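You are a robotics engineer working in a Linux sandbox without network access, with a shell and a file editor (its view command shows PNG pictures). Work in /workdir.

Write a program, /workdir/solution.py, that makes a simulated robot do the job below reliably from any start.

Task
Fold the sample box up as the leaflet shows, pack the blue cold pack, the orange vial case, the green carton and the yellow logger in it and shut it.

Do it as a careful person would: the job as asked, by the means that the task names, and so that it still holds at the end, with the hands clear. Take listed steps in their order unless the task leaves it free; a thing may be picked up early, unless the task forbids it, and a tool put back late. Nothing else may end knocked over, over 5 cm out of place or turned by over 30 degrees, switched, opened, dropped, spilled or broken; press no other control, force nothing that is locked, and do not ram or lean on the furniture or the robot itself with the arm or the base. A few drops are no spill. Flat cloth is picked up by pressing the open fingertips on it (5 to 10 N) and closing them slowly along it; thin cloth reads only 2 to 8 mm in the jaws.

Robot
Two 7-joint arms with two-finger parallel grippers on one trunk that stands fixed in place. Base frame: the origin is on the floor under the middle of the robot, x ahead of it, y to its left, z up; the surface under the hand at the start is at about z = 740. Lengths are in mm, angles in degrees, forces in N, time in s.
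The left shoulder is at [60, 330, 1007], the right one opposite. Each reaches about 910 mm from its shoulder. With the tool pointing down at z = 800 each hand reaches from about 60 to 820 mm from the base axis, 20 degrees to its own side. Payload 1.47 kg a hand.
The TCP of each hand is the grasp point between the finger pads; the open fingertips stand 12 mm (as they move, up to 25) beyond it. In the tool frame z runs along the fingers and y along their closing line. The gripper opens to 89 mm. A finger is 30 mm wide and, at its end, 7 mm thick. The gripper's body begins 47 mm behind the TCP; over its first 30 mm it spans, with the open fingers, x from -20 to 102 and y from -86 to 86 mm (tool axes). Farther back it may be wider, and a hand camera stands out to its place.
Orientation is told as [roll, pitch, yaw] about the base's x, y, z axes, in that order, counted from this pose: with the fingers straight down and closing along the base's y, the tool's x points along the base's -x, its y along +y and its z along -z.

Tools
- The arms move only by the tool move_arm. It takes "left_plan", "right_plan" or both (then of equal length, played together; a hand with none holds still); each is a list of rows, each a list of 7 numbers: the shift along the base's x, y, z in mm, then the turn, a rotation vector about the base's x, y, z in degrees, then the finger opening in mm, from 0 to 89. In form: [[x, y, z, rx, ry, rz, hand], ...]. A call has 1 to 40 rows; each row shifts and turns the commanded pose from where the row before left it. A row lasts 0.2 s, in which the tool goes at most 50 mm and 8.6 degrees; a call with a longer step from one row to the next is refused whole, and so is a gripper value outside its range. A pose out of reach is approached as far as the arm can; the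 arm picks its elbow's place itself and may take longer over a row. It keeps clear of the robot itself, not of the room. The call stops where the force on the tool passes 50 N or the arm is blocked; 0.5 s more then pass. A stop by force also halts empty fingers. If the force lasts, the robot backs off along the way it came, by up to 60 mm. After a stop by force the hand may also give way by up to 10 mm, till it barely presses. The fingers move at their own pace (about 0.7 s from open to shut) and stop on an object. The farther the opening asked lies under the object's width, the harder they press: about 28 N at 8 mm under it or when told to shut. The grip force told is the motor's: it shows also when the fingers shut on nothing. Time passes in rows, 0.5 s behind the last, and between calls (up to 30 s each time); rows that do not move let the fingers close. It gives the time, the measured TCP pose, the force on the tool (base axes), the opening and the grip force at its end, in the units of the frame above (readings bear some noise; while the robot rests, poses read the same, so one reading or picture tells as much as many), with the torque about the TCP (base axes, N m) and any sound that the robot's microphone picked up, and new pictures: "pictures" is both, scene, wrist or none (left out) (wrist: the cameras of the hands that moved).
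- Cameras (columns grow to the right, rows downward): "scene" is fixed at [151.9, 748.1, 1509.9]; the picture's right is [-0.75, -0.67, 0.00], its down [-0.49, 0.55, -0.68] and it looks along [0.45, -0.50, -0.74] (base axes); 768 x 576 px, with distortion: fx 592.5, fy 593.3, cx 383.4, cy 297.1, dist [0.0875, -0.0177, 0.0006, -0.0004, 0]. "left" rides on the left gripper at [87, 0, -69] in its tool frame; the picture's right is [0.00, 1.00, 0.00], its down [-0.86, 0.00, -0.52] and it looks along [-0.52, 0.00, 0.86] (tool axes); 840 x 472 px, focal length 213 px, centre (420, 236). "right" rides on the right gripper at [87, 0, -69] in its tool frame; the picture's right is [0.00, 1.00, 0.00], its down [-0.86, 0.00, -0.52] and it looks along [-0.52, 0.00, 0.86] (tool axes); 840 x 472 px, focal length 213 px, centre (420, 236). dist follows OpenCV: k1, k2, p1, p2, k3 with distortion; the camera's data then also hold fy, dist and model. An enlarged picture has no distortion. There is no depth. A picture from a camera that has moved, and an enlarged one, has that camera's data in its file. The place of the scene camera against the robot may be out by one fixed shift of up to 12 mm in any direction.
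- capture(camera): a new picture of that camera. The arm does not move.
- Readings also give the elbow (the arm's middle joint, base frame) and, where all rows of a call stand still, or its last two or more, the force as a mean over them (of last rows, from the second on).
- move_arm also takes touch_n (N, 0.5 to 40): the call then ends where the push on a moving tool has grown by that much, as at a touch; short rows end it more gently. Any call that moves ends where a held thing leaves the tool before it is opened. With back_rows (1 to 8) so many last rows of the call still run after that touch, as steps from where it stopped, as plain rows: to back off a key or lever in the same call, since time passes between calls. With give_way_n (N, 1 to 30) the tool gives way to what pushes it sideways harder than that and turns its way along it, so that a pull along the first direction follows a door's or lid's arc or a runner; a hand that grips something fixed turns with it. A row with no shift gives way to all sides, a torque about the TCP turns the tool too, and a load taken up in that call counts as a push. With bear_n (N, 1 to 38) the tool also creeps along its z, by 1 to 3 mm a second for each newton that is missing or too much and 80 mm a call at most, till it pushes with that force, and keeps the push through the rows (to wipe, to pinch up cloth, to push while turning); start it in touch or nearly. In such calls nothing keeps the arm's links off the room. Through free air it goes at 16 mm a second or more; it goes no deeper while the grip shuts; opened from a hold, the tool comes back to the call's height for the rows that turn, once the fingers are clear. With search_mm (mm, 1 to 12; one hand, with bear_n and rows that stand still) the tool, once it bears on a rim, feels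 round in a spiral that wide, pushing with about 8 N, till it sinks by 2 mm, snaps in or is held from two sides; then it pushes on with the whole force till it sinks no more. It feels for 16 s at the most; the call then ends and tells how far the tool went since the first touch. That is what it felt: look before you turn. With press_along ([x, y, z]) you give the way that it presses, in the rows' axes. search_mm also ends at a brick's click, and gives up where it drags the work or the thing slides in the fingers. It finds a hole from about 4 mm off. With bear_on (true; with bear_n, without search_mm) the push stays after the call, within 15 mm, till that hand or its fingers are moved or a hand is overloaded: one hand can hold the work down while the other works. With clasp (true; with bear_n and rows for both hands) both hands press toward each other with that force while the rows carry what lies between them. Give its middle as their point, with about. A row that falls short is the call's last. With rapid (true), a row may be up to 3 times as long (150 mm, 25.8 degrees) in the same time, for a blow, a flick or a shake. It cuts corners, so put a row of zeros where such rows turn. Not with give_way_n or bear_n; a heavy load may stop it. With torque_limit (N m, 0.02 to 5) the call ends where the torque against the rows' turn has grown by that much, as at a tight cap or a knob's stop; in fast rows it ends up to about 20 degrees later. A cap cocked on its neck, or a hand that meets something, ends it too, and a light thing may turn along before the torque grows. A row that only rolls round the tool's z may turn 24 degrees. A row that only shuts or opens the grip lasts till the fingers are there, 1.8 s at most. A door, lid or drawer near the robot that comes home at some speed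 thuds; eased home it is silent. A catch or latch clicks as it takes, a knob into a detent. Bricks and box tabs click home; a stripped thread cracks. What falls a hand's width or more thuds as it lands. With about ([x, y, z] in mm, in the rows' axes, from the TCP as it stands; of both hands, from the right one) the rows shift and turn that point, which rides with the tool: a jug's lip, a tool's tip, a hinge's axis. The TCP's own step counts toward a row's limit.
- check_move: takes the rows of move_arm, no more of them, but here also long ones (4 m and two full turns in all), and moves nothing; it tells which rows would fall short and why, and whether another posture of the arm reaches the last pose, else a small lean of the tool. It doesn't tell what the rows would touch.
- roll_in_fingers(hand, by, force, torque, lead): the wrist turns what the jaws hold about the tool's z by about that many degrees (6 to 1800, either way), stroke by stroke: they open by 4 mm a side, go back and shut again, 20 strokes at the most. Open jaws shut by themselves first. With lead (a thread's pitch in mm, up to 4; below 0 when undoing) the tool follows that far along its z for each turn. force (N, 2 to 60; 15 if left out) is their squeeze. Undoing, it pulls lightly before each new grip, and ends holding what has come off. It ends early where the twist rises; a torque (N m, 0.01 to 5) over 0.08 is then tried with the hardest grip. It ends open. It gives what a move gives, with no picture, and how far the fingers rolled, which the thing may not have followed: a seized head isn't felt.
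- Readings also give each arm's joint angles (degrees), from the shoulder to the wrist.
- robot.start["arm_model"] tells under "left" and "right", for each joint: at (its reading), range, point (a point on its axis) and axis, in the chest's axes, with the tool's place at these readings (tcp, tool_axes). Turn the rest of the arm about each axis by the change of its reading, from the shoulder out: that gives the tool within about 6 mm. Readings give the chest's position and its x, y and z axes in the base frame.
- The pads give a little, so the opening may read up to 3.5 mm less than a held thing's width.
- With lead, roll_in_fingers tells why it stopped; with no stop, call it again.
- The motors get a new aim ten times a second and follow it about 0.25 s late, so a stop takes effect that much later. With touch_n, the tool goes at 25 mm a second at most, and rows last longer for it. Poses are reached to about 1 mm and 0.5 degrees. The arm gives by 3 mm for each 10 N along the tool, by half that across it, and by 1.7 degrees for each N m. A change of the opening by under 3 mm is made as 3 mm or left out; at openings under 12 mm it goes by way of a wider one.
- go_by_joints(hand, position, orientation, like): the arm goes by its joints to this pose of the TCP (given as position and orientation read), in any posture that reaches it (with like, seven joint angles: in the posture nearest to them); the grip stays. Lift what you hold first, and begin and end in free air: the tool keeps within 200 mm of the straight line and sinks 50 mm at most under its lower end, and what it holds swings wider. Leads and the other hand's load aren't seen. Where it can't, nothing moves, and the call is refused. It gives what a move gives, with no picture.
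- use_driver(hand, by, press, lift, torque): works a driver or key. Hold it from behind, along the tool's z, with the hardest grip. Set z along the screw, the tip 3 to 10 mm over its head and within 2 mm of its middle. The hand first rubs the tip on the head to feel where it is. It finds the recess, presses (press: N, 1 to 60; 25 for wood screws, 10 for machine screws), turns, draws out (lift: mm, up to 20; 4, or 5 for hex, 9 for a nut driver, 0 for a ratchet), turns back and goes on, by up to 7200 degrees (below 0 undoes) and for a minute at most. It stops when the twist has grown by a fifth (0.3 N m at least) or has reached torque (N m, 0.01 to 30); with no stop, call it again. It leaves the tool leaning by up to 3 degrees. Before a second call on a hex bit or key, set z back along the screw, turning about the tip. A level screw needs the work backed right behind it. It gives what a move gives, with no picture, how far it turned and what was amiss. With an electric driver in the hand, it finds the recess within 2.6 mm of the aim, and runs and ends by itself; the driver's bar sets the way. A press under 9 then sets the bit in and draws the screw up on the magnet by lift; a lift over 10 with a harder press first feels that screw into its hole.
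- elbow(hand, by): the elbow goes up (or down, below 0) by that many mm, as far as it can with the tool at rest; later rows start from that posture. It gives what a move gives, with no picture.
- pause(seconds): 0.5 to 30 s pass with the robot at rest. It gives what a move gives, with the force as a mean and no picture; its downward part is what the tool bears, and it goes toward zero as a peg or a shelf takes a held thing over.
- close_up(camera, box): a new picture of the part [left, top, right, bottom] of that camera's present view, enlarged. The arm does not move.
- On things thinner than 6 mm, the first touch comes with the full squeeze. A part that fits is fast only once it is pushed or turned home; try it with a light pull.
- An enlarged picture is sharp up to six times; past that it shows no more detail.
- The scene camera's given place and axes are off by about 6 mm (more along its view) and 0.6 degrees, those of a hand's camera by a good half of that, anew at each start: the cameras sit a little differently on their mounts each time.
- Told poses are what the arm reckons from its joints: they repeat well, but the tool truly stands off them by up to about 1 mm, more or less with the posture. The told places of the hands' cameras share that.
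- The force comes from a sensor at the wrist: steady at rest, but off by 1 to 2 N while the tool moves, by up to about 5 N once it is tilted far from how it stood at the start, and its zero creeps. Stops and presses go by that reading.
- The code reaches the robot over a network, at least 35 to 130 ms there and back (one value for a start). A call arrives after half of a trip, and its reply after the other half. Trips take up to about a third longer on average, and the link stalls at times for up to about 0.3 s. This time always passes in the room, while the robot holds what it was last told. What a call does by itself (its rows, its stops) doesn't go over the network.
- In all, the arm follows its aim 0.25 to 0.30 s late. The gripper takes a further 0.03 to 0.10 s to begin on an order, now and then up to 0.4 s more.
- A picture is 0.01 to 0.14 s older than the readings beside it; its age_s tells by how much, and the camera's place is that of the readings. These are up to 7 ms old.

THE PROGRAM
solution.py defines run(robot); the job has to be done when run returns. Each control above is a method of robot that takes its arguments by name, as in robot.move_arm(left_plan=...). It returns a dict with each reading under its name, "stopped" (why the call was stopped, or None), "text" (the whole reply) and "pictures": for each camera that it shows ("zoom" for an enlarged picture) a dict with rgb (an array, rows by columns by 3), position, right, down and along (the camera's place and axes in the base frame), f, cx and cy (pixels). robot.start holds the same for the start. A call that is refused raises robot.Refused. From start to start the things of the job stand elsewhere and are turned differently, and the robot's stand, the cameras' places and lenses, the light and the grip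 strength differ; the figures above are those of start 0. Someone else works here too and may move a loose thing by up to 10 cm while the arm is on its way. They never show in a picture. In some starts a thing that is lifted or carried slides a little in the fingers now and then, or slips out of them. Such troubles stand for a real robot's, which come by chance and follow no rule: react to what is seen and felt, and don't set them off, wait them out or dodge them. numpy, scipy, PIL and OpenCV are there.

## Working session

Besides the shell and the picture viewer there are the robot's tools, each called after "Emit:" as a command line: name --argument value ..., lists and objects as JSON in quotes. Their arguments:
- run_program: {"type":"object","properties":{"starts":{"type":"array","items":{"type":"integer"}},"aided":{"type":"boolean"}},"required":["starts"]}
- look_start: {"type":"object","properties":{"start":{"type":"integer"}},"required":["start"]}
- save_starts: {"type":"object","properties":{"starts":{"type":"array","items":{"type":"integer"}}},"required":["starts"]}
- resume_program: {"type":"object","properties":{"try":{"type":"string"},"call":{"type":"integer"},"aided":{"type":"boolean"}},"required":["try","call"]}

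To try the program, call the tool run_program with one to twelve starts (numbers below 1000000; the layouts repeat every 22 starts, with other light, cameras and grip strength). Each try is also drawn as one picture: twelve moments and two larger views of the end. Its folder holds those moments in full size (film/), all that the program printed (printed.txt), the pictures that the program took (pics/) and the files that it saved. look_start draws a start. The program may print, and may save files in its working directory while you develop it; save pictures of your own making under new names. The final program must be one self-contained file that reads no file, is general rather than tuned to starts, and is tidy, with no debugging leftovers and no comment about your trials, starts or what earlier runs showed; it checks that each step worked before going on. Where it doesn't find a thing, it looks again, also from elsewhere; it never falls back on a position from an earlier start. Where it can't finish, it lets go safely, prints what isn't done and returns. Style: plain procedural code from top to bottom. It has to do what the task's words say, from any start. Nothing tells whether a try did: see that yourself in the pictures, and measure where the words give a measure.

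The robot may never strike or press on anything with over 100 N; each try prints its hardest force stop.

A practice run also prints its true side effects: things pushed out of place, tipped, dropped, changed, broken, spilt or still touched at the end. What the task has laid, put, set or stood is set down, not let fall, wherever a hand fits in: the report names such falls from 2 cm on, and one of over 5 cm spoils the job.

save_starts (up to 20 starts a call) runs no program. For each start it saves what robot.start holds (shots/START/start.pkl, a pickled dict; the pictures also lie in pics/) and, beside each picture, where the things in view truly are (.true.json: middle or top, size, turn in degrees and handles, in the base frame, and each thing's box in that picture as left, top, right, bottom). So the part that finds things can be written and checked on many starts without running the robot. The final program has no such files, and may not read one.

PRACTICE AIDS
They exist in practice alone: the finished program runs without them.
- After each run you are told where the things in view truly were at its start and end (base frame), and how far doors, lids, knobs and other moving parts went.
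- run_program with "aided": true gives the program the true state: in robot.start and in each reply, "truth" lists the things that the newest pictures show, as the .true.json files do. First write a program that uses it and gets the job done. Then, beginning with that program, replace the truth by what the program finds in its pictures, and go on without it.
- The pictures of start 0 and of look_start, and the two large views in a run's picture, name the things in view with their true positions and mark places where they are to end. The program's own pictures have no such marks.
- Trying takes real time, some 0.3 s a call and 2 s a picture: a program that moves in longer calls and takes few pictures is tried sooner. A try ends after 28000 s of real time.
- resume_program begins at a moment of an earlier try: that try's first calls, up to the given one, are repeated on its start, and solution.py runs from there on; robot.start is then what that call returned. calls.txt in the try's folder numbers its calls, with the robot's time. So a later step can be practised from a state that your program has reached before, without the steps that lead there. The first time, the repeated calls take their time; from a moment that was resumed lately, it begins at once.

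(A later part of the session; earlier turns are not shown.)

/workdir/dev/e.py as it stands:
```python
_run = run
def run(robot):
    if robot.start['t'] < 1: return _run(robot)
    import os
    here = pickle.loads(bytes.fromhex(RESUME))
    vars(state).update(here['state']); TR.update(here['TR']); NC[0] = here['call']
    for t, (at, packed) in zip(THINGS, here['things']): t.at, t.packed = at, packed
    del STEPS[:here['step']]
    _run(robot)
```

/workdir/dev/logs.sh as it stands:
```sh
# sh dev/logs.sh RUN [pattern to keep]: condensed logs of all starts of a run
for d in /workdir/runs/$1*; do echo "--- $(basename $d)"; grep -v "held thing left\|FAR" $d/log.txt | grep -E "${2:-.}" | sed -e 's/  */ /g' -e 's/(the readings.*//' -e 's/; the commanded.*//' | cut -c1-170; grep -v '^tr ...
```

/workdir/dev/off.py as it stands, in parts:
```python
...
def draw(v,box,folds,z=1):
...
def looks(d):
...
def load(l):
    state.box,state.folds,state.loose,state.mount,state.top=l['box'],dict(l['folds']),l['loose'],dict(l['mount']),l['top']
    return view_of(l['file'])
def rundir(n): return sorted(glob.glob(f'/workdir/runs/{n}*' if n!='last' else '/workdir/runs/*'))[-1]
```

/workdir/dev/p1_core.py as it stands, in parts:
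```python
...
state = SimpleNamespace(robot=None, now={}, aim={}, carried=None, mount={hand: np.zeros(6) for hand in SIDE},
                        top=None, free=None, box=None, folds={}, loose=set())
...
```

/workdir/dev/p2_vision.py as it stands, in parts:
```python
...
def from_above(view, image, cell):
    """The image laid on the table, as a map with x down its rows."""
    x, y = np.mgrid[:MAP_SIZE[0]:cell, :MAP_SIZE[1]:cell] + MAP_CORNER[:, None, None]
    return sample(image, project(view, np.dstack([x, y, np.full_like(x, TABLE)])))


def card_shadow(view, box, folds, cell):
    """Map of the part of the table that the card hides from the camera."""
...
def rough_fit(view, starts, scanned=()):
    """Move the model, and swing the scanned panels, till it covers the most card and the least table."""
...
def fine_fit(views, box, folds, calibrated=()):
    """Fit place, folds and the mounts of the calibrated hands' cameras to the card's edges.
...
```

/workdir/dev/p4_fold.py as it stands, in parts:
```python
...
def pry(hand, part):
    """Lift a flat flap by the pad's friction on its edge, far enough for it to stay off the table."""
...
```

```bash
cd /workdir; sh dev/logs.sh 053 "BAD|STOP|FAIL|== [369]|None|LOST|ASKEW|lid[0-9]+/"
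```

```text
--- 053_start25
#75 t169 == 3 box[542.5 236.2 1.6] NbE-38 NfE-38 NS94 FbE-10 FfE-10 FS86
 look#83 l BAD n225/251 a[ 0 911] err[-0.1 -0.9 -0.1] FfE-10/-10 FS87/86 NbE-37/-38 NfE-38/-38 NS95/94
 look#85 l BAD n284/306 a[ 0 525] err[ 0.3 -1.5 -0.2] FfE-11/-10 FS87/86 NbE-37/-38 NfE-38/-38 NS95/94
 look#105 r BAD n221/257 a[ 0 1244] err[-1. -0.2 0. ] FS91/86 NfE-37/-38 NS91/90
#231 t495 == 6 box[526.5 112.9 -0.2] f90 inner91 NbE90 NfE90 NW100 NS90 flap61 FbE91 FfE90 FW98 FS89 top88
 look#233 r BAD n344/389 a[ 0 840] err[-0.4 0.1 -0. ] FW101/98 flap66/61 NW103/100
 look#324 r BAD n378/423 a[ 0 807] err[-0.4 -0. -0.2] b32/32 FW98 flap59/61 NW103
 look#333 r ok n395/455 a[0 0] err[ 0. 0.2 -0.1] b89/90 FW94/95 flap62/61 lid38/35 NW114/100
 look#335 r ok n332/414 a[0 0] err[0.4 0. 0.1] b90/90 FW96/95 flap50/49 lid70/69 NW196/100
 look#346 r ok n375/429 a[0 0] err[ 0.2 -1.1 -0.2] b89 FW99/95 flap67/85 lid102/94 NW102/100
#347 t704 == 9 box[523.2 99.9 -1.3] b88 f90 inner91 NbE90 NfE90 NW100 NS90 lid94 flap85 FbE90 FfE90 FW95 FS90 top88
The box is folded, packed and shut.
--- 053_start26
#97 t210 == 3 box[540.6 235.7 1.3] NbE-34 NfE-34 NS93 FbE-10 FfE-10 FS86
#253 t539 == 6 box[526.2 114.4 -0.2] f90 inner90 NbE92 NfE90 NW99 NS90 flap59 FbE91 FfE90 FW98 FS89 top89
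 LOST g #311 in take w48.4 f0.4 tip[ -83.3 -278.5 22.7]
 look#360 r BAD n392/454 a[ 0 1521] err[-0. 0.2 0. ] b88/90 FW94/95 flap61/59 lid38/35 NW225/99
 look#360 r ok n332/369 a[0 0] err[-0.6 0.2 0.1] b92/90 FW92/95 flap63/59 lid47/35 NW169/99
 look#362 r ok n326/422 a[0 8] err[-0.2 0.7 -0.1] b90/90 FW516/95 flap48/48 lid70/69 NW155/99
 look#373 r ok n396/444 a[0 0] err[-0.9 -0.2 -0.2] b88 FW85/95 flap68/86 lid101/94 NW169/99
#374 t765 == 9 box[525.1 103.8 -1.3] b88 f90 inner90 NbE90 NfE90 NW99 NS90 lid94 flap86 FbE90 FfE90 FW95 FS90 top89
The box is folded, packed and shut.
--- 053_start28
 LOST y #23 in take w46.7 f0.4 tip[ 290.9 -309.1 4.4]
#97 t201 == 3 box[567.6 217.9 1.4] NbE-29 NfE-29 NS91 FbE-9 FfE-9 FS86
#241 t502 == 6 box[551.1 92.4 -0.3] f90 inner91 NbE91 NfE90 NW99 NS90 flap60 FbE91 FfE90 FW97 FS89 top88
 look#339 r ok n354/445 a[0 0] err[-0.8 0.4 -0.2] b88/90 FW93/95 flap61/60 lid38/36 NW110/99
 look#341 r ok n314/407 a[0 0] err[-0.4 0.5 -0.2] b91/90 FW97/95 flap49/48 lid69/69 NW166/99
 look#352 r ok n344/387 a[0 0] err[-1.5 -1.2 -0.2] b88 FW98/95 flap64/86 lid104/93 NW101/99
#353 t708 == 9 box[549.5 80.8 -0.9] b88 f90 inner91 NbE90 NfE90 NW99 NS90 lid93 flap86 FbE90 FfE90 FW95 FS90 top88
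The box is folded, packed and shut.
--- 053_start30
#74 t185 == 3 box[543.8 237.3 1.3] NbE-38 NfE-38 NS94 FbE-32 FfE-32 FS93
 look#76 l BAD n217/230 a[4156 0] err[ 2.3 -0.6 0.3] FbE-31/-32 FfE-30/-32 FS93/93 NbE-40 NfE1/-38 NS93/94
 look#89 l BAD n271/297 a[ 0 855] err[0.7 0.7 0.1] FfE-32 FS89/88 NfE-37/-39 NS95/94
 look#91 l BAD n268/298 a[ 0 510] err[0.6 0.1 0.1] FfE-32 FS89/88 NfE-38/-39 NS94/94
 look#98 r BAD n191/198 a[2509 1034] err[ 1.7 -0.9 0.1] FfE-32/-32 FS89/88 NfE-38 NS95/94
 look#100 r BAD n258/280 a[1092 703] err[ 1.8 -1.8 0.3] FfE-31/-32 FS89/88 NfE-38 NS96/94
 look#102 r BAD n293/318 a[574 744] err[ 2.1 -1.7 0.2] FfE-31/-32 FS88/88 NfE-39 NS95/94
FAILED look_at_box:465 < approach:472 < fold_ear:919 < fold_ears:941 the box does not look as it should by now
Stopped: the box does not look as it should by now. Not done: fold the ears in; fold the front wall over; fold the lid's wings and flap; raise the back wall; pack the things; shut the lid.
--- 053_start32
 sight#16 y floor0 None 
#105 t221 == 3 box[542.6 238.2 1.4] NbE-35 NfE-35 NS93 FbE-11 FfE-11 FS86
#260 t534 == 6 box[526.6 114.9 0.2] f90 inner90 NbE92 NfE90 NW98 NS90 flap60 FbE90 FfE90 FW97 FS89 top90
 look#358 r ok n423/467 a[0 0] err[ 0. -0.8 0.1] b89/90 FW93/95 flap62/60 lid37/36 NW118/98
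 look#360 r ok n389/442 a[0 0] err[0.3 0.2 0.5] b91/90 FW96/95 flap49/48 lid68/68 NW171/98
 look#371 r ok n325/384 a[0 0] err[-0.6 -1.2 0. ] b90 FW98/95 flap57/88 lid111/92 NW101/98
#372 t740 == 9 box[525.4 102.8 0.4] b88 f90 inner90 NbE92 NfE90 NW98 NS90 lid92 flap88 FbE90 FfE90 FW95 FS89 top90
The box is folded, packed and shut.
--- 053_start34
#73 t182 == 3 box[546.8 237.1 1.3] NbE-37 NfE-37 NS93 FbE-20 FfE-20 FS89
#222 t488 == 6 box[525.8 111.7 -0.4] f90 inner88 NbE91 NfE90 NW100 NS90 flap61 FbE92 FfE90 FW98 FS90 top92
 look#320 r ok n407/472 a[0 0] err[ 1. -0.9 -0.1] b88/90 FW93/95 flap62/61 lid38/36 NW229/100
 look#322 r ok n371/434 a[ 0 86] err[ 0.9 -1. 0.2] b91/90 FW97/95 flap65/61 lid68/68 NW154/100
 look#333 r ok n327/388 a[0 0] err[-0.4 -1.1 -0. ] b89 FW99/95 flap71/86 lid95/94 NW102/100
#334 t687 == 9 box[523.6 98.9 0.4] b88 f90 inner88 NbE90 NfE90 NW100 NS90 lid94 flap86 FbE90 FfE90 FW95 FS90 top92
The box is folded, packed and shut.
```

```bash
cd /workdir && awk '/== 2/,0' runs/053_start30/log.txt | grep -v "pry[0-9]" | sed -e 's/  */ /g' | cut -c1-150 | head -24; python3 - <<'EOF'
exec(open('/workdir/dev/off.py').read())
out=[]
for run,c in (('053_start30',89),('053_start25',105),('053_start25',233)):
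    L=looks(rundir(run)); v=load(L[c]); box,folds,g=fine_fit([v],*rough_fit(v,[state.box]))
    im=draw(v,box,folds); sh=card_shadow(v,box,folds,3)>0
    cm=v.lit&(v.tan>0.26); cv2.drawContours(im,cv2.findContours(cm.astype(np.uint8),cv2.RETR_LIST,cv2.CHAIN_APPROX_NONE)[0],-1,(0,255,255),1)
    card=from_above(v,cm,3)>0.5
    m=np.zeros((*sh.shape,3),np.uint8); m[sh,2]=200; m[card,1]=200; m[from_above(v,v.table,3)>.5,0]=200
    m=cv2.resize(m[40:240,170:430],None,fx=2,fy=2,interpolation=cv2.INTER_NEAREST)
    out.append(np.hstack([im[:400],m]))
cv2.imwrite('tmp/a.png',cv2.resize(np.vstack(out),None,fx=.85,fy=.85,interpolation=cv2.INTER_AREA))
EOF
```

```text
#40 t84 == 2 box[543.4 235.5 0.4] 
 look#42 r ok n259/263 a[0 0] err[ 2.1 -0.9 0.4] NS51/51
#45 t93 hold r tip[ 1. -50.3 8.9] F[-7. -4.6 26.8] g0 NS50
#48 t104 push_up NS l tip[-52.8 20. 22.2] F[-12.7 3. 17.5] g33 NbE-38 NfE-39 NS150
 look#52 l ok n204/221 a[0 0] err[0.2 0.8 0.2] NbE-39/-38 NfE-20/-38 NS95/94
 look#54 l ok n289/306 a[0 0] err[ 1. -0.3 0.4] NbE-39 NfE-40/-38 NS95/94
#61 t133 pry FS l tip[121.6 19.8 34.5] F[-0.2 0.3 0.1] g88 NbE-38 NfE-38 NS94 FS18
#63 t141 push_up FS l tip[57.5 20.3 26.1] F[ 3.8 0.6 10.6] g31 NbE-38 NfE-38 NS94 FbE-11 FfE-11 FS140
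 look#67 l ok n215/232 a[0 0] err[0.6 0.5 0.2] FbE-6/-6 FfE-8/-6 FS86/85 NbE-39/-38 NfE-39/-38 NS95/94
#70 t165 push_up FS l tip[56.9 19.9 23.8] F[ 5.5 0.9 13.6] g32 NbE-38 NfE-38 NS94 FbE-25 FfE-25 FS146
 look#74 l ok n222/234 a[0 0] err[0.8 0.3 0.2] FbE-32/-32 FfE-32/-32 FS93/93 NbE-39/-38 NfE-39/-38 NS95/94
#74 t185 == 3 box[543.8 237.3 1.3] NbE-38 NfE-38 NS94 FbE-32 FfE-32 FS93
 look#76 l BAD n217/230 a[4156 0] err[ 2.3 -0.6 0.3] FbE-31/-32 FfE-30/-32 FS93/93 NbE-40 NfE1/-38 NS93/94
 look#76 l ok n220/233 a[0 0] err[ 2.1 -0.7 0.3] FbE-31/-32 FfE-30/-32 FS92/93 NbE-40 NfE-36/-38 NS94/94
 look#82 l ok n221/263 a[ 0 223] err[-2. 1.7 -0.3] FfE-37/-32 FS92/88 NbE-37/-38 NfE-34/-38 NS95/94
 look#89 l BAD n271/297 a[ 0 855] err[0.7 0.7 0.1] FfE-32 FS89/88 NfE-37/-39 NS95/94
 look#91 l BAD n268/298 a[ 0 510] err[0.6 0.1 0.1] FfE-32 FS89/88 NfE-38/-39 NS94/94
 look#93 l ok n288/312 a[ 0 291] err[ 0.8 -0.4 0.1] FfE-32/-32 FS89/88 NfE-38/-39 NS94/94
#96 t229 hold l tip[ 1.5 58. 4.4] F[-10.9 0.2 33.3] g0 NbE-81 NfE-39 NS94 FbE91 FfE-32 FS88
 FAR 97 right 734 ['approach', 'travel', 'glide']
 look#98 r BAD n191/198 a[2509 1034] err[ 1.7 -0.9 0.1] FfE-32/-32 FS89/88 NfE-38 NS95/94
 FAR 99 right 723 ['approach', 'look_at_box', 'glide']
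 look#100 r BAD n258/280 a[1092 703] err[ 1.8 -1.8 0.3] FfE-31/-32 FS89/88 NfE-38 NS96/94
 FAR 101 right 726 ['approach', 'look_at_box', 'glide']
```

View /workdir/tmp/a.png

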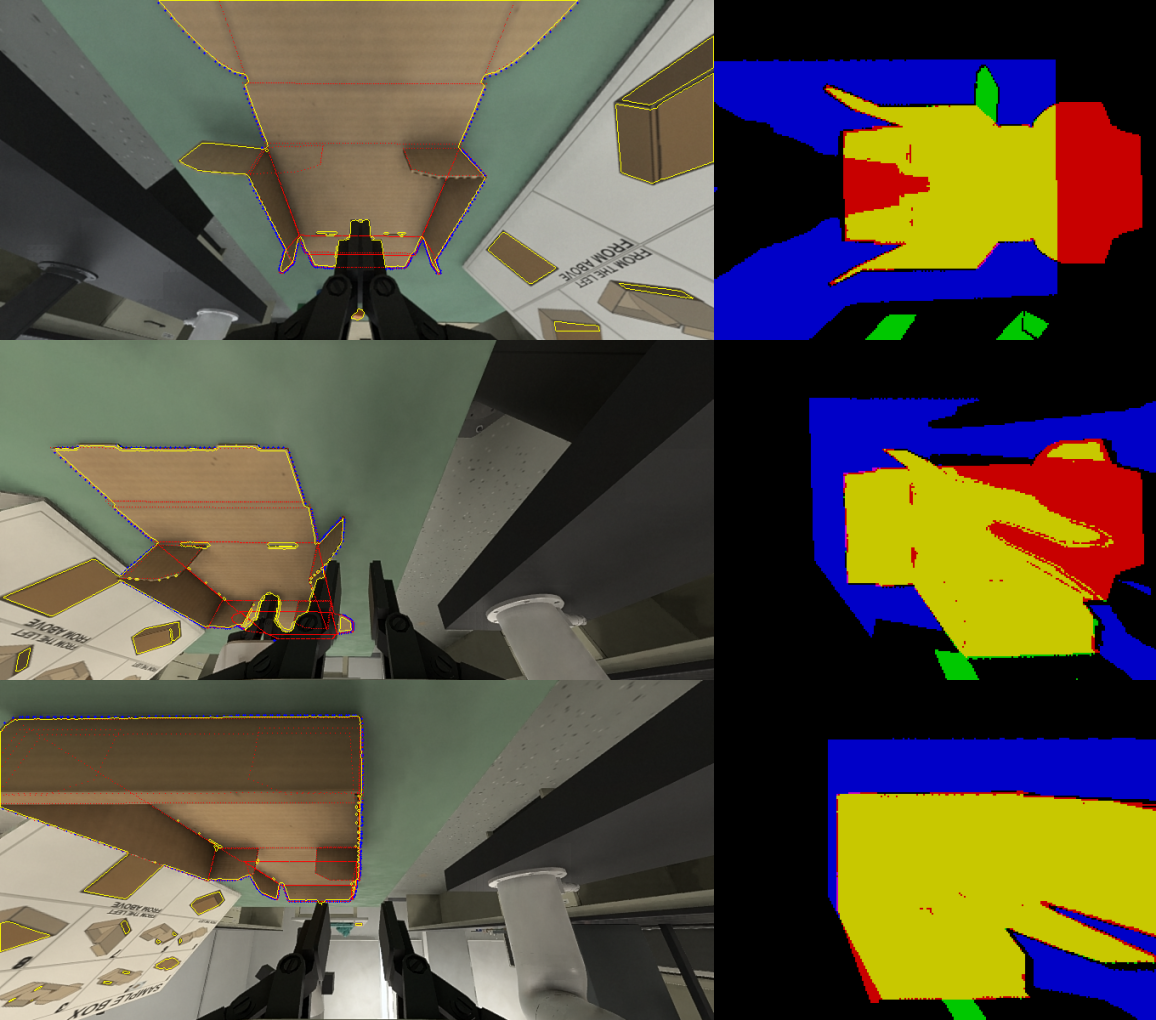

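```bash
cd /workdir && grep -E -B3 -A3 "LOST" runs/053_start26/log.txt runs/053_start28/log.txt | sed -e 's/  */ /g' -e 's/runs.053_//' | cut -c1-150; grep -h -E "slid|well" runs/053_start2[568]/log.txt | sed -e 's/  */ /g' | awk '{printf "%s;", $0} END {print ""}' | cut -c1-1500; for s in 25 26 28 30 32 34; do echo -n "$s: "; grep -E "pry[0-9]" runs/053_start$s/log.txt | python3 -c "
import sys,re
rows=[re.match(r'\s*pry(\d) (\w+)\s+#(\d+) out(\S+) z(\S+) push(\S+) up(\S+) (.*)',l).groups() for l in sys.stdin]
for a,b in zip(rows,rows[1:]):
    if float(b[4])>15: print(f'{b[1]}{b[0]}:{a[5]}>{b[5]}',end='  ')
print()"; done
```

```text
start26/log.txt- sight#304 o floor3 [564.1 81.4 179.8] err[-0.9 0.4 -0.2] z3 tilt0
start26/log.txt- well o off[-0.6 0.3] yaw-0.7
start26/log.txt- sight#306 g floor0 [ 439.9 -170.9 -39.5] err[-0.1 0.1 0.5] z0 tilt0
start26/log.txt: LOST g #311 in take w48.4 f0.4 tip[ -83.3 -278.5 22.7]
start26/log.txt- sight#313 g floor0 [ 427.5 -110.1 137. ] err[-0.5 -0.1 -0. ] z0 tilt0
start26/log.txt- sight#315 g floor0 [ 427. -110.1 137.2] err[-1. -0.1 0.2] z0 tilt0
start26/log.txt- look#321 r ok n120/134 a[123 0] err[ 1.4 0. -0.1] b34/31 FW99 flap57 NW100
--
start28/log.txt-#16 t37 == 0 box[600.2 100.2 -9. ] 
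start28/log.txt- sight#18 y floor0 [ 838.9 -251.9 27.7] err[-1.1 0.1 -0.3] z0 tilt0
start28/log.txt: LOST y #23 in take w46.7 f0.4 tip[ 290.9 -309.1 4.4]
start28/log.txt- sight#25 y floor0 [ 839. -252. 28.3] err[-1. -0. 0.3] z0 tilt0
start28/log.txt- sight#36 b floor0 [ 827.1 -142.6 27.2] err[-0.9 0.4 -0.8] z0 tilt0
start28/log.txt-#45 t87 == 1 box[600.2 100.2 -9. ] 
 slid b -2.5 true0.0 z72 tilt0; well b off[2.9 0.7] yaw0.6; slid o 0.9 true1.4 z73 tilt1; well o off[ 1.5 -2. ] yaw-0.5; slid g -0.3 true-1.1 z71 tilt1; well g off[-1.8 -2.6] yaw0.4; slid y -0.5 true-0.2 z72 tilt0; well y off[-1. -0.4] yaw0.2; well b off[5.3 0.6] yaw0.5; well o off[ 0.7 -1.4] yaw0.2; well g off[ 1.1 -2.5] yaw0.9; slid b -2.3 true0.8 z73 tilt0; well b off[2.2 0.8] yaw0.1; slid o -0.5 true0.4 z72 tilt0; well o off[-0.6 0.3] yaw-0.7; slid g 3.2 true0.0 z66 tilt1; well g off[-4.6 0.4] yaw0.3; slid y -1.0 true0.3 z73 tilt0; well y off[-1. 0.3] yaw0.7; well b off[4.6 1.1] yaw0.2; well o off[-1.8 -0.1] yaw0.1; well g off[-3.6 -0.3] yaw0.1; slid b -1.7 true1.9 z71 tilt1; well b off[1.7 0.2] yaw-0.3; slid o -0.3 true1.8 z72 tilt0; well o off[ 0.3 -0. ] yaw-0.7; slid g 1.0 true1.1 z69 tilt0; well g off[-2.7 0.5] yaw-0.0; slid y 0.5 true1.1 z70 tilt0; well y off[-2.3 0.2] yaw-0.1; well b off[2.6 0.2] yaw0.0; well o off[-0.7 -0.3] yaw-0.3; well g off[-0.3 0.1] yaw0.1;
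25: NS0:12.8>-0.1  NS1:14.4>11.4  FS0:14.2>8.9  f0:13.0>0.3  f1:15.0>-0.1  f2:15.0>4.9  NW0:15.2>13.5  FW0:13.4>8.8  flap0:14.3>12.7  
26: NS0:13.9>0.1  NS1:15.9>12.0  FS0:14.0>0.7  FS1:14.6>4.5  f0:14.3>-0.3  f1:14.7>-0.0  f2:15.6>0.3  f3:16.2>4.3  NW0:13.6>11.0  FW0:14.5>9.0  flap0:14.7>13.3  
28: NS0:13.7>12.0  FS0:14.4>9.0  f0:14.2>-0.2  f1:14.2>5.5  NW0:14.5>14.3  FW0:13.4>8.4  flap0:14.6>12.8  
30: NS0:14.0>11.6  FS0:14.3>9.0  
32: NS0:4.4>0.5  NS1:13.1>12.1  FS0:3.2>0.9  FS2:15.3>9.0  f0:13.7>0.1  f1:14.8>-0.1  f2:16.1>4.3  NW0:14.3>12.3  FW1:13.1>8.1  flap0:14.9>11.7  
34: NS0:14.3>12.8  FS0:14.3>9.4  f0:14.2>-0.3  f1:13.9>-0.1  f2:15.6>4.5  NW0:14.6>12.4  FW0:13.9>8.5  flap0:14.6>13.9  
```

```bash
cd /workdir && wc -l dev/*.py && cat dev/mk.sh
```

```text
   11 dev/chk.py
  120 dev/dbg.py
    9 dev/e.py
   21 dev/e_lid033.py
   37 dev/geo.py
  104 dev/lib0.py
   13 dev/mont.py
   40 dev/off.py
   50 dev/old_lid.py
   31 dev/old_pack.py
  168 dev/old_steps.py
  220 dev/p1_core.py
  350 dev/p2_vision.py
  162 dev/p3_things.py
  272 dev/p4_fold.py
   93 dev/p5_lid.py
   38 dev/p6_run.py
   23 dev/rect.py
    9 dev/redo.py
   17 dev/res.py
   12 dev/v.py
    5 dev/x.py
 1805 total
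cd /workdir; cat dev/p1_core.py $(ls dev/p[2-9]_*.py 2>/dev/null) dev/dbg.py dev/e.py > solution.py; python3 -m py_compile solution.py; rm -rf __pycache__
```

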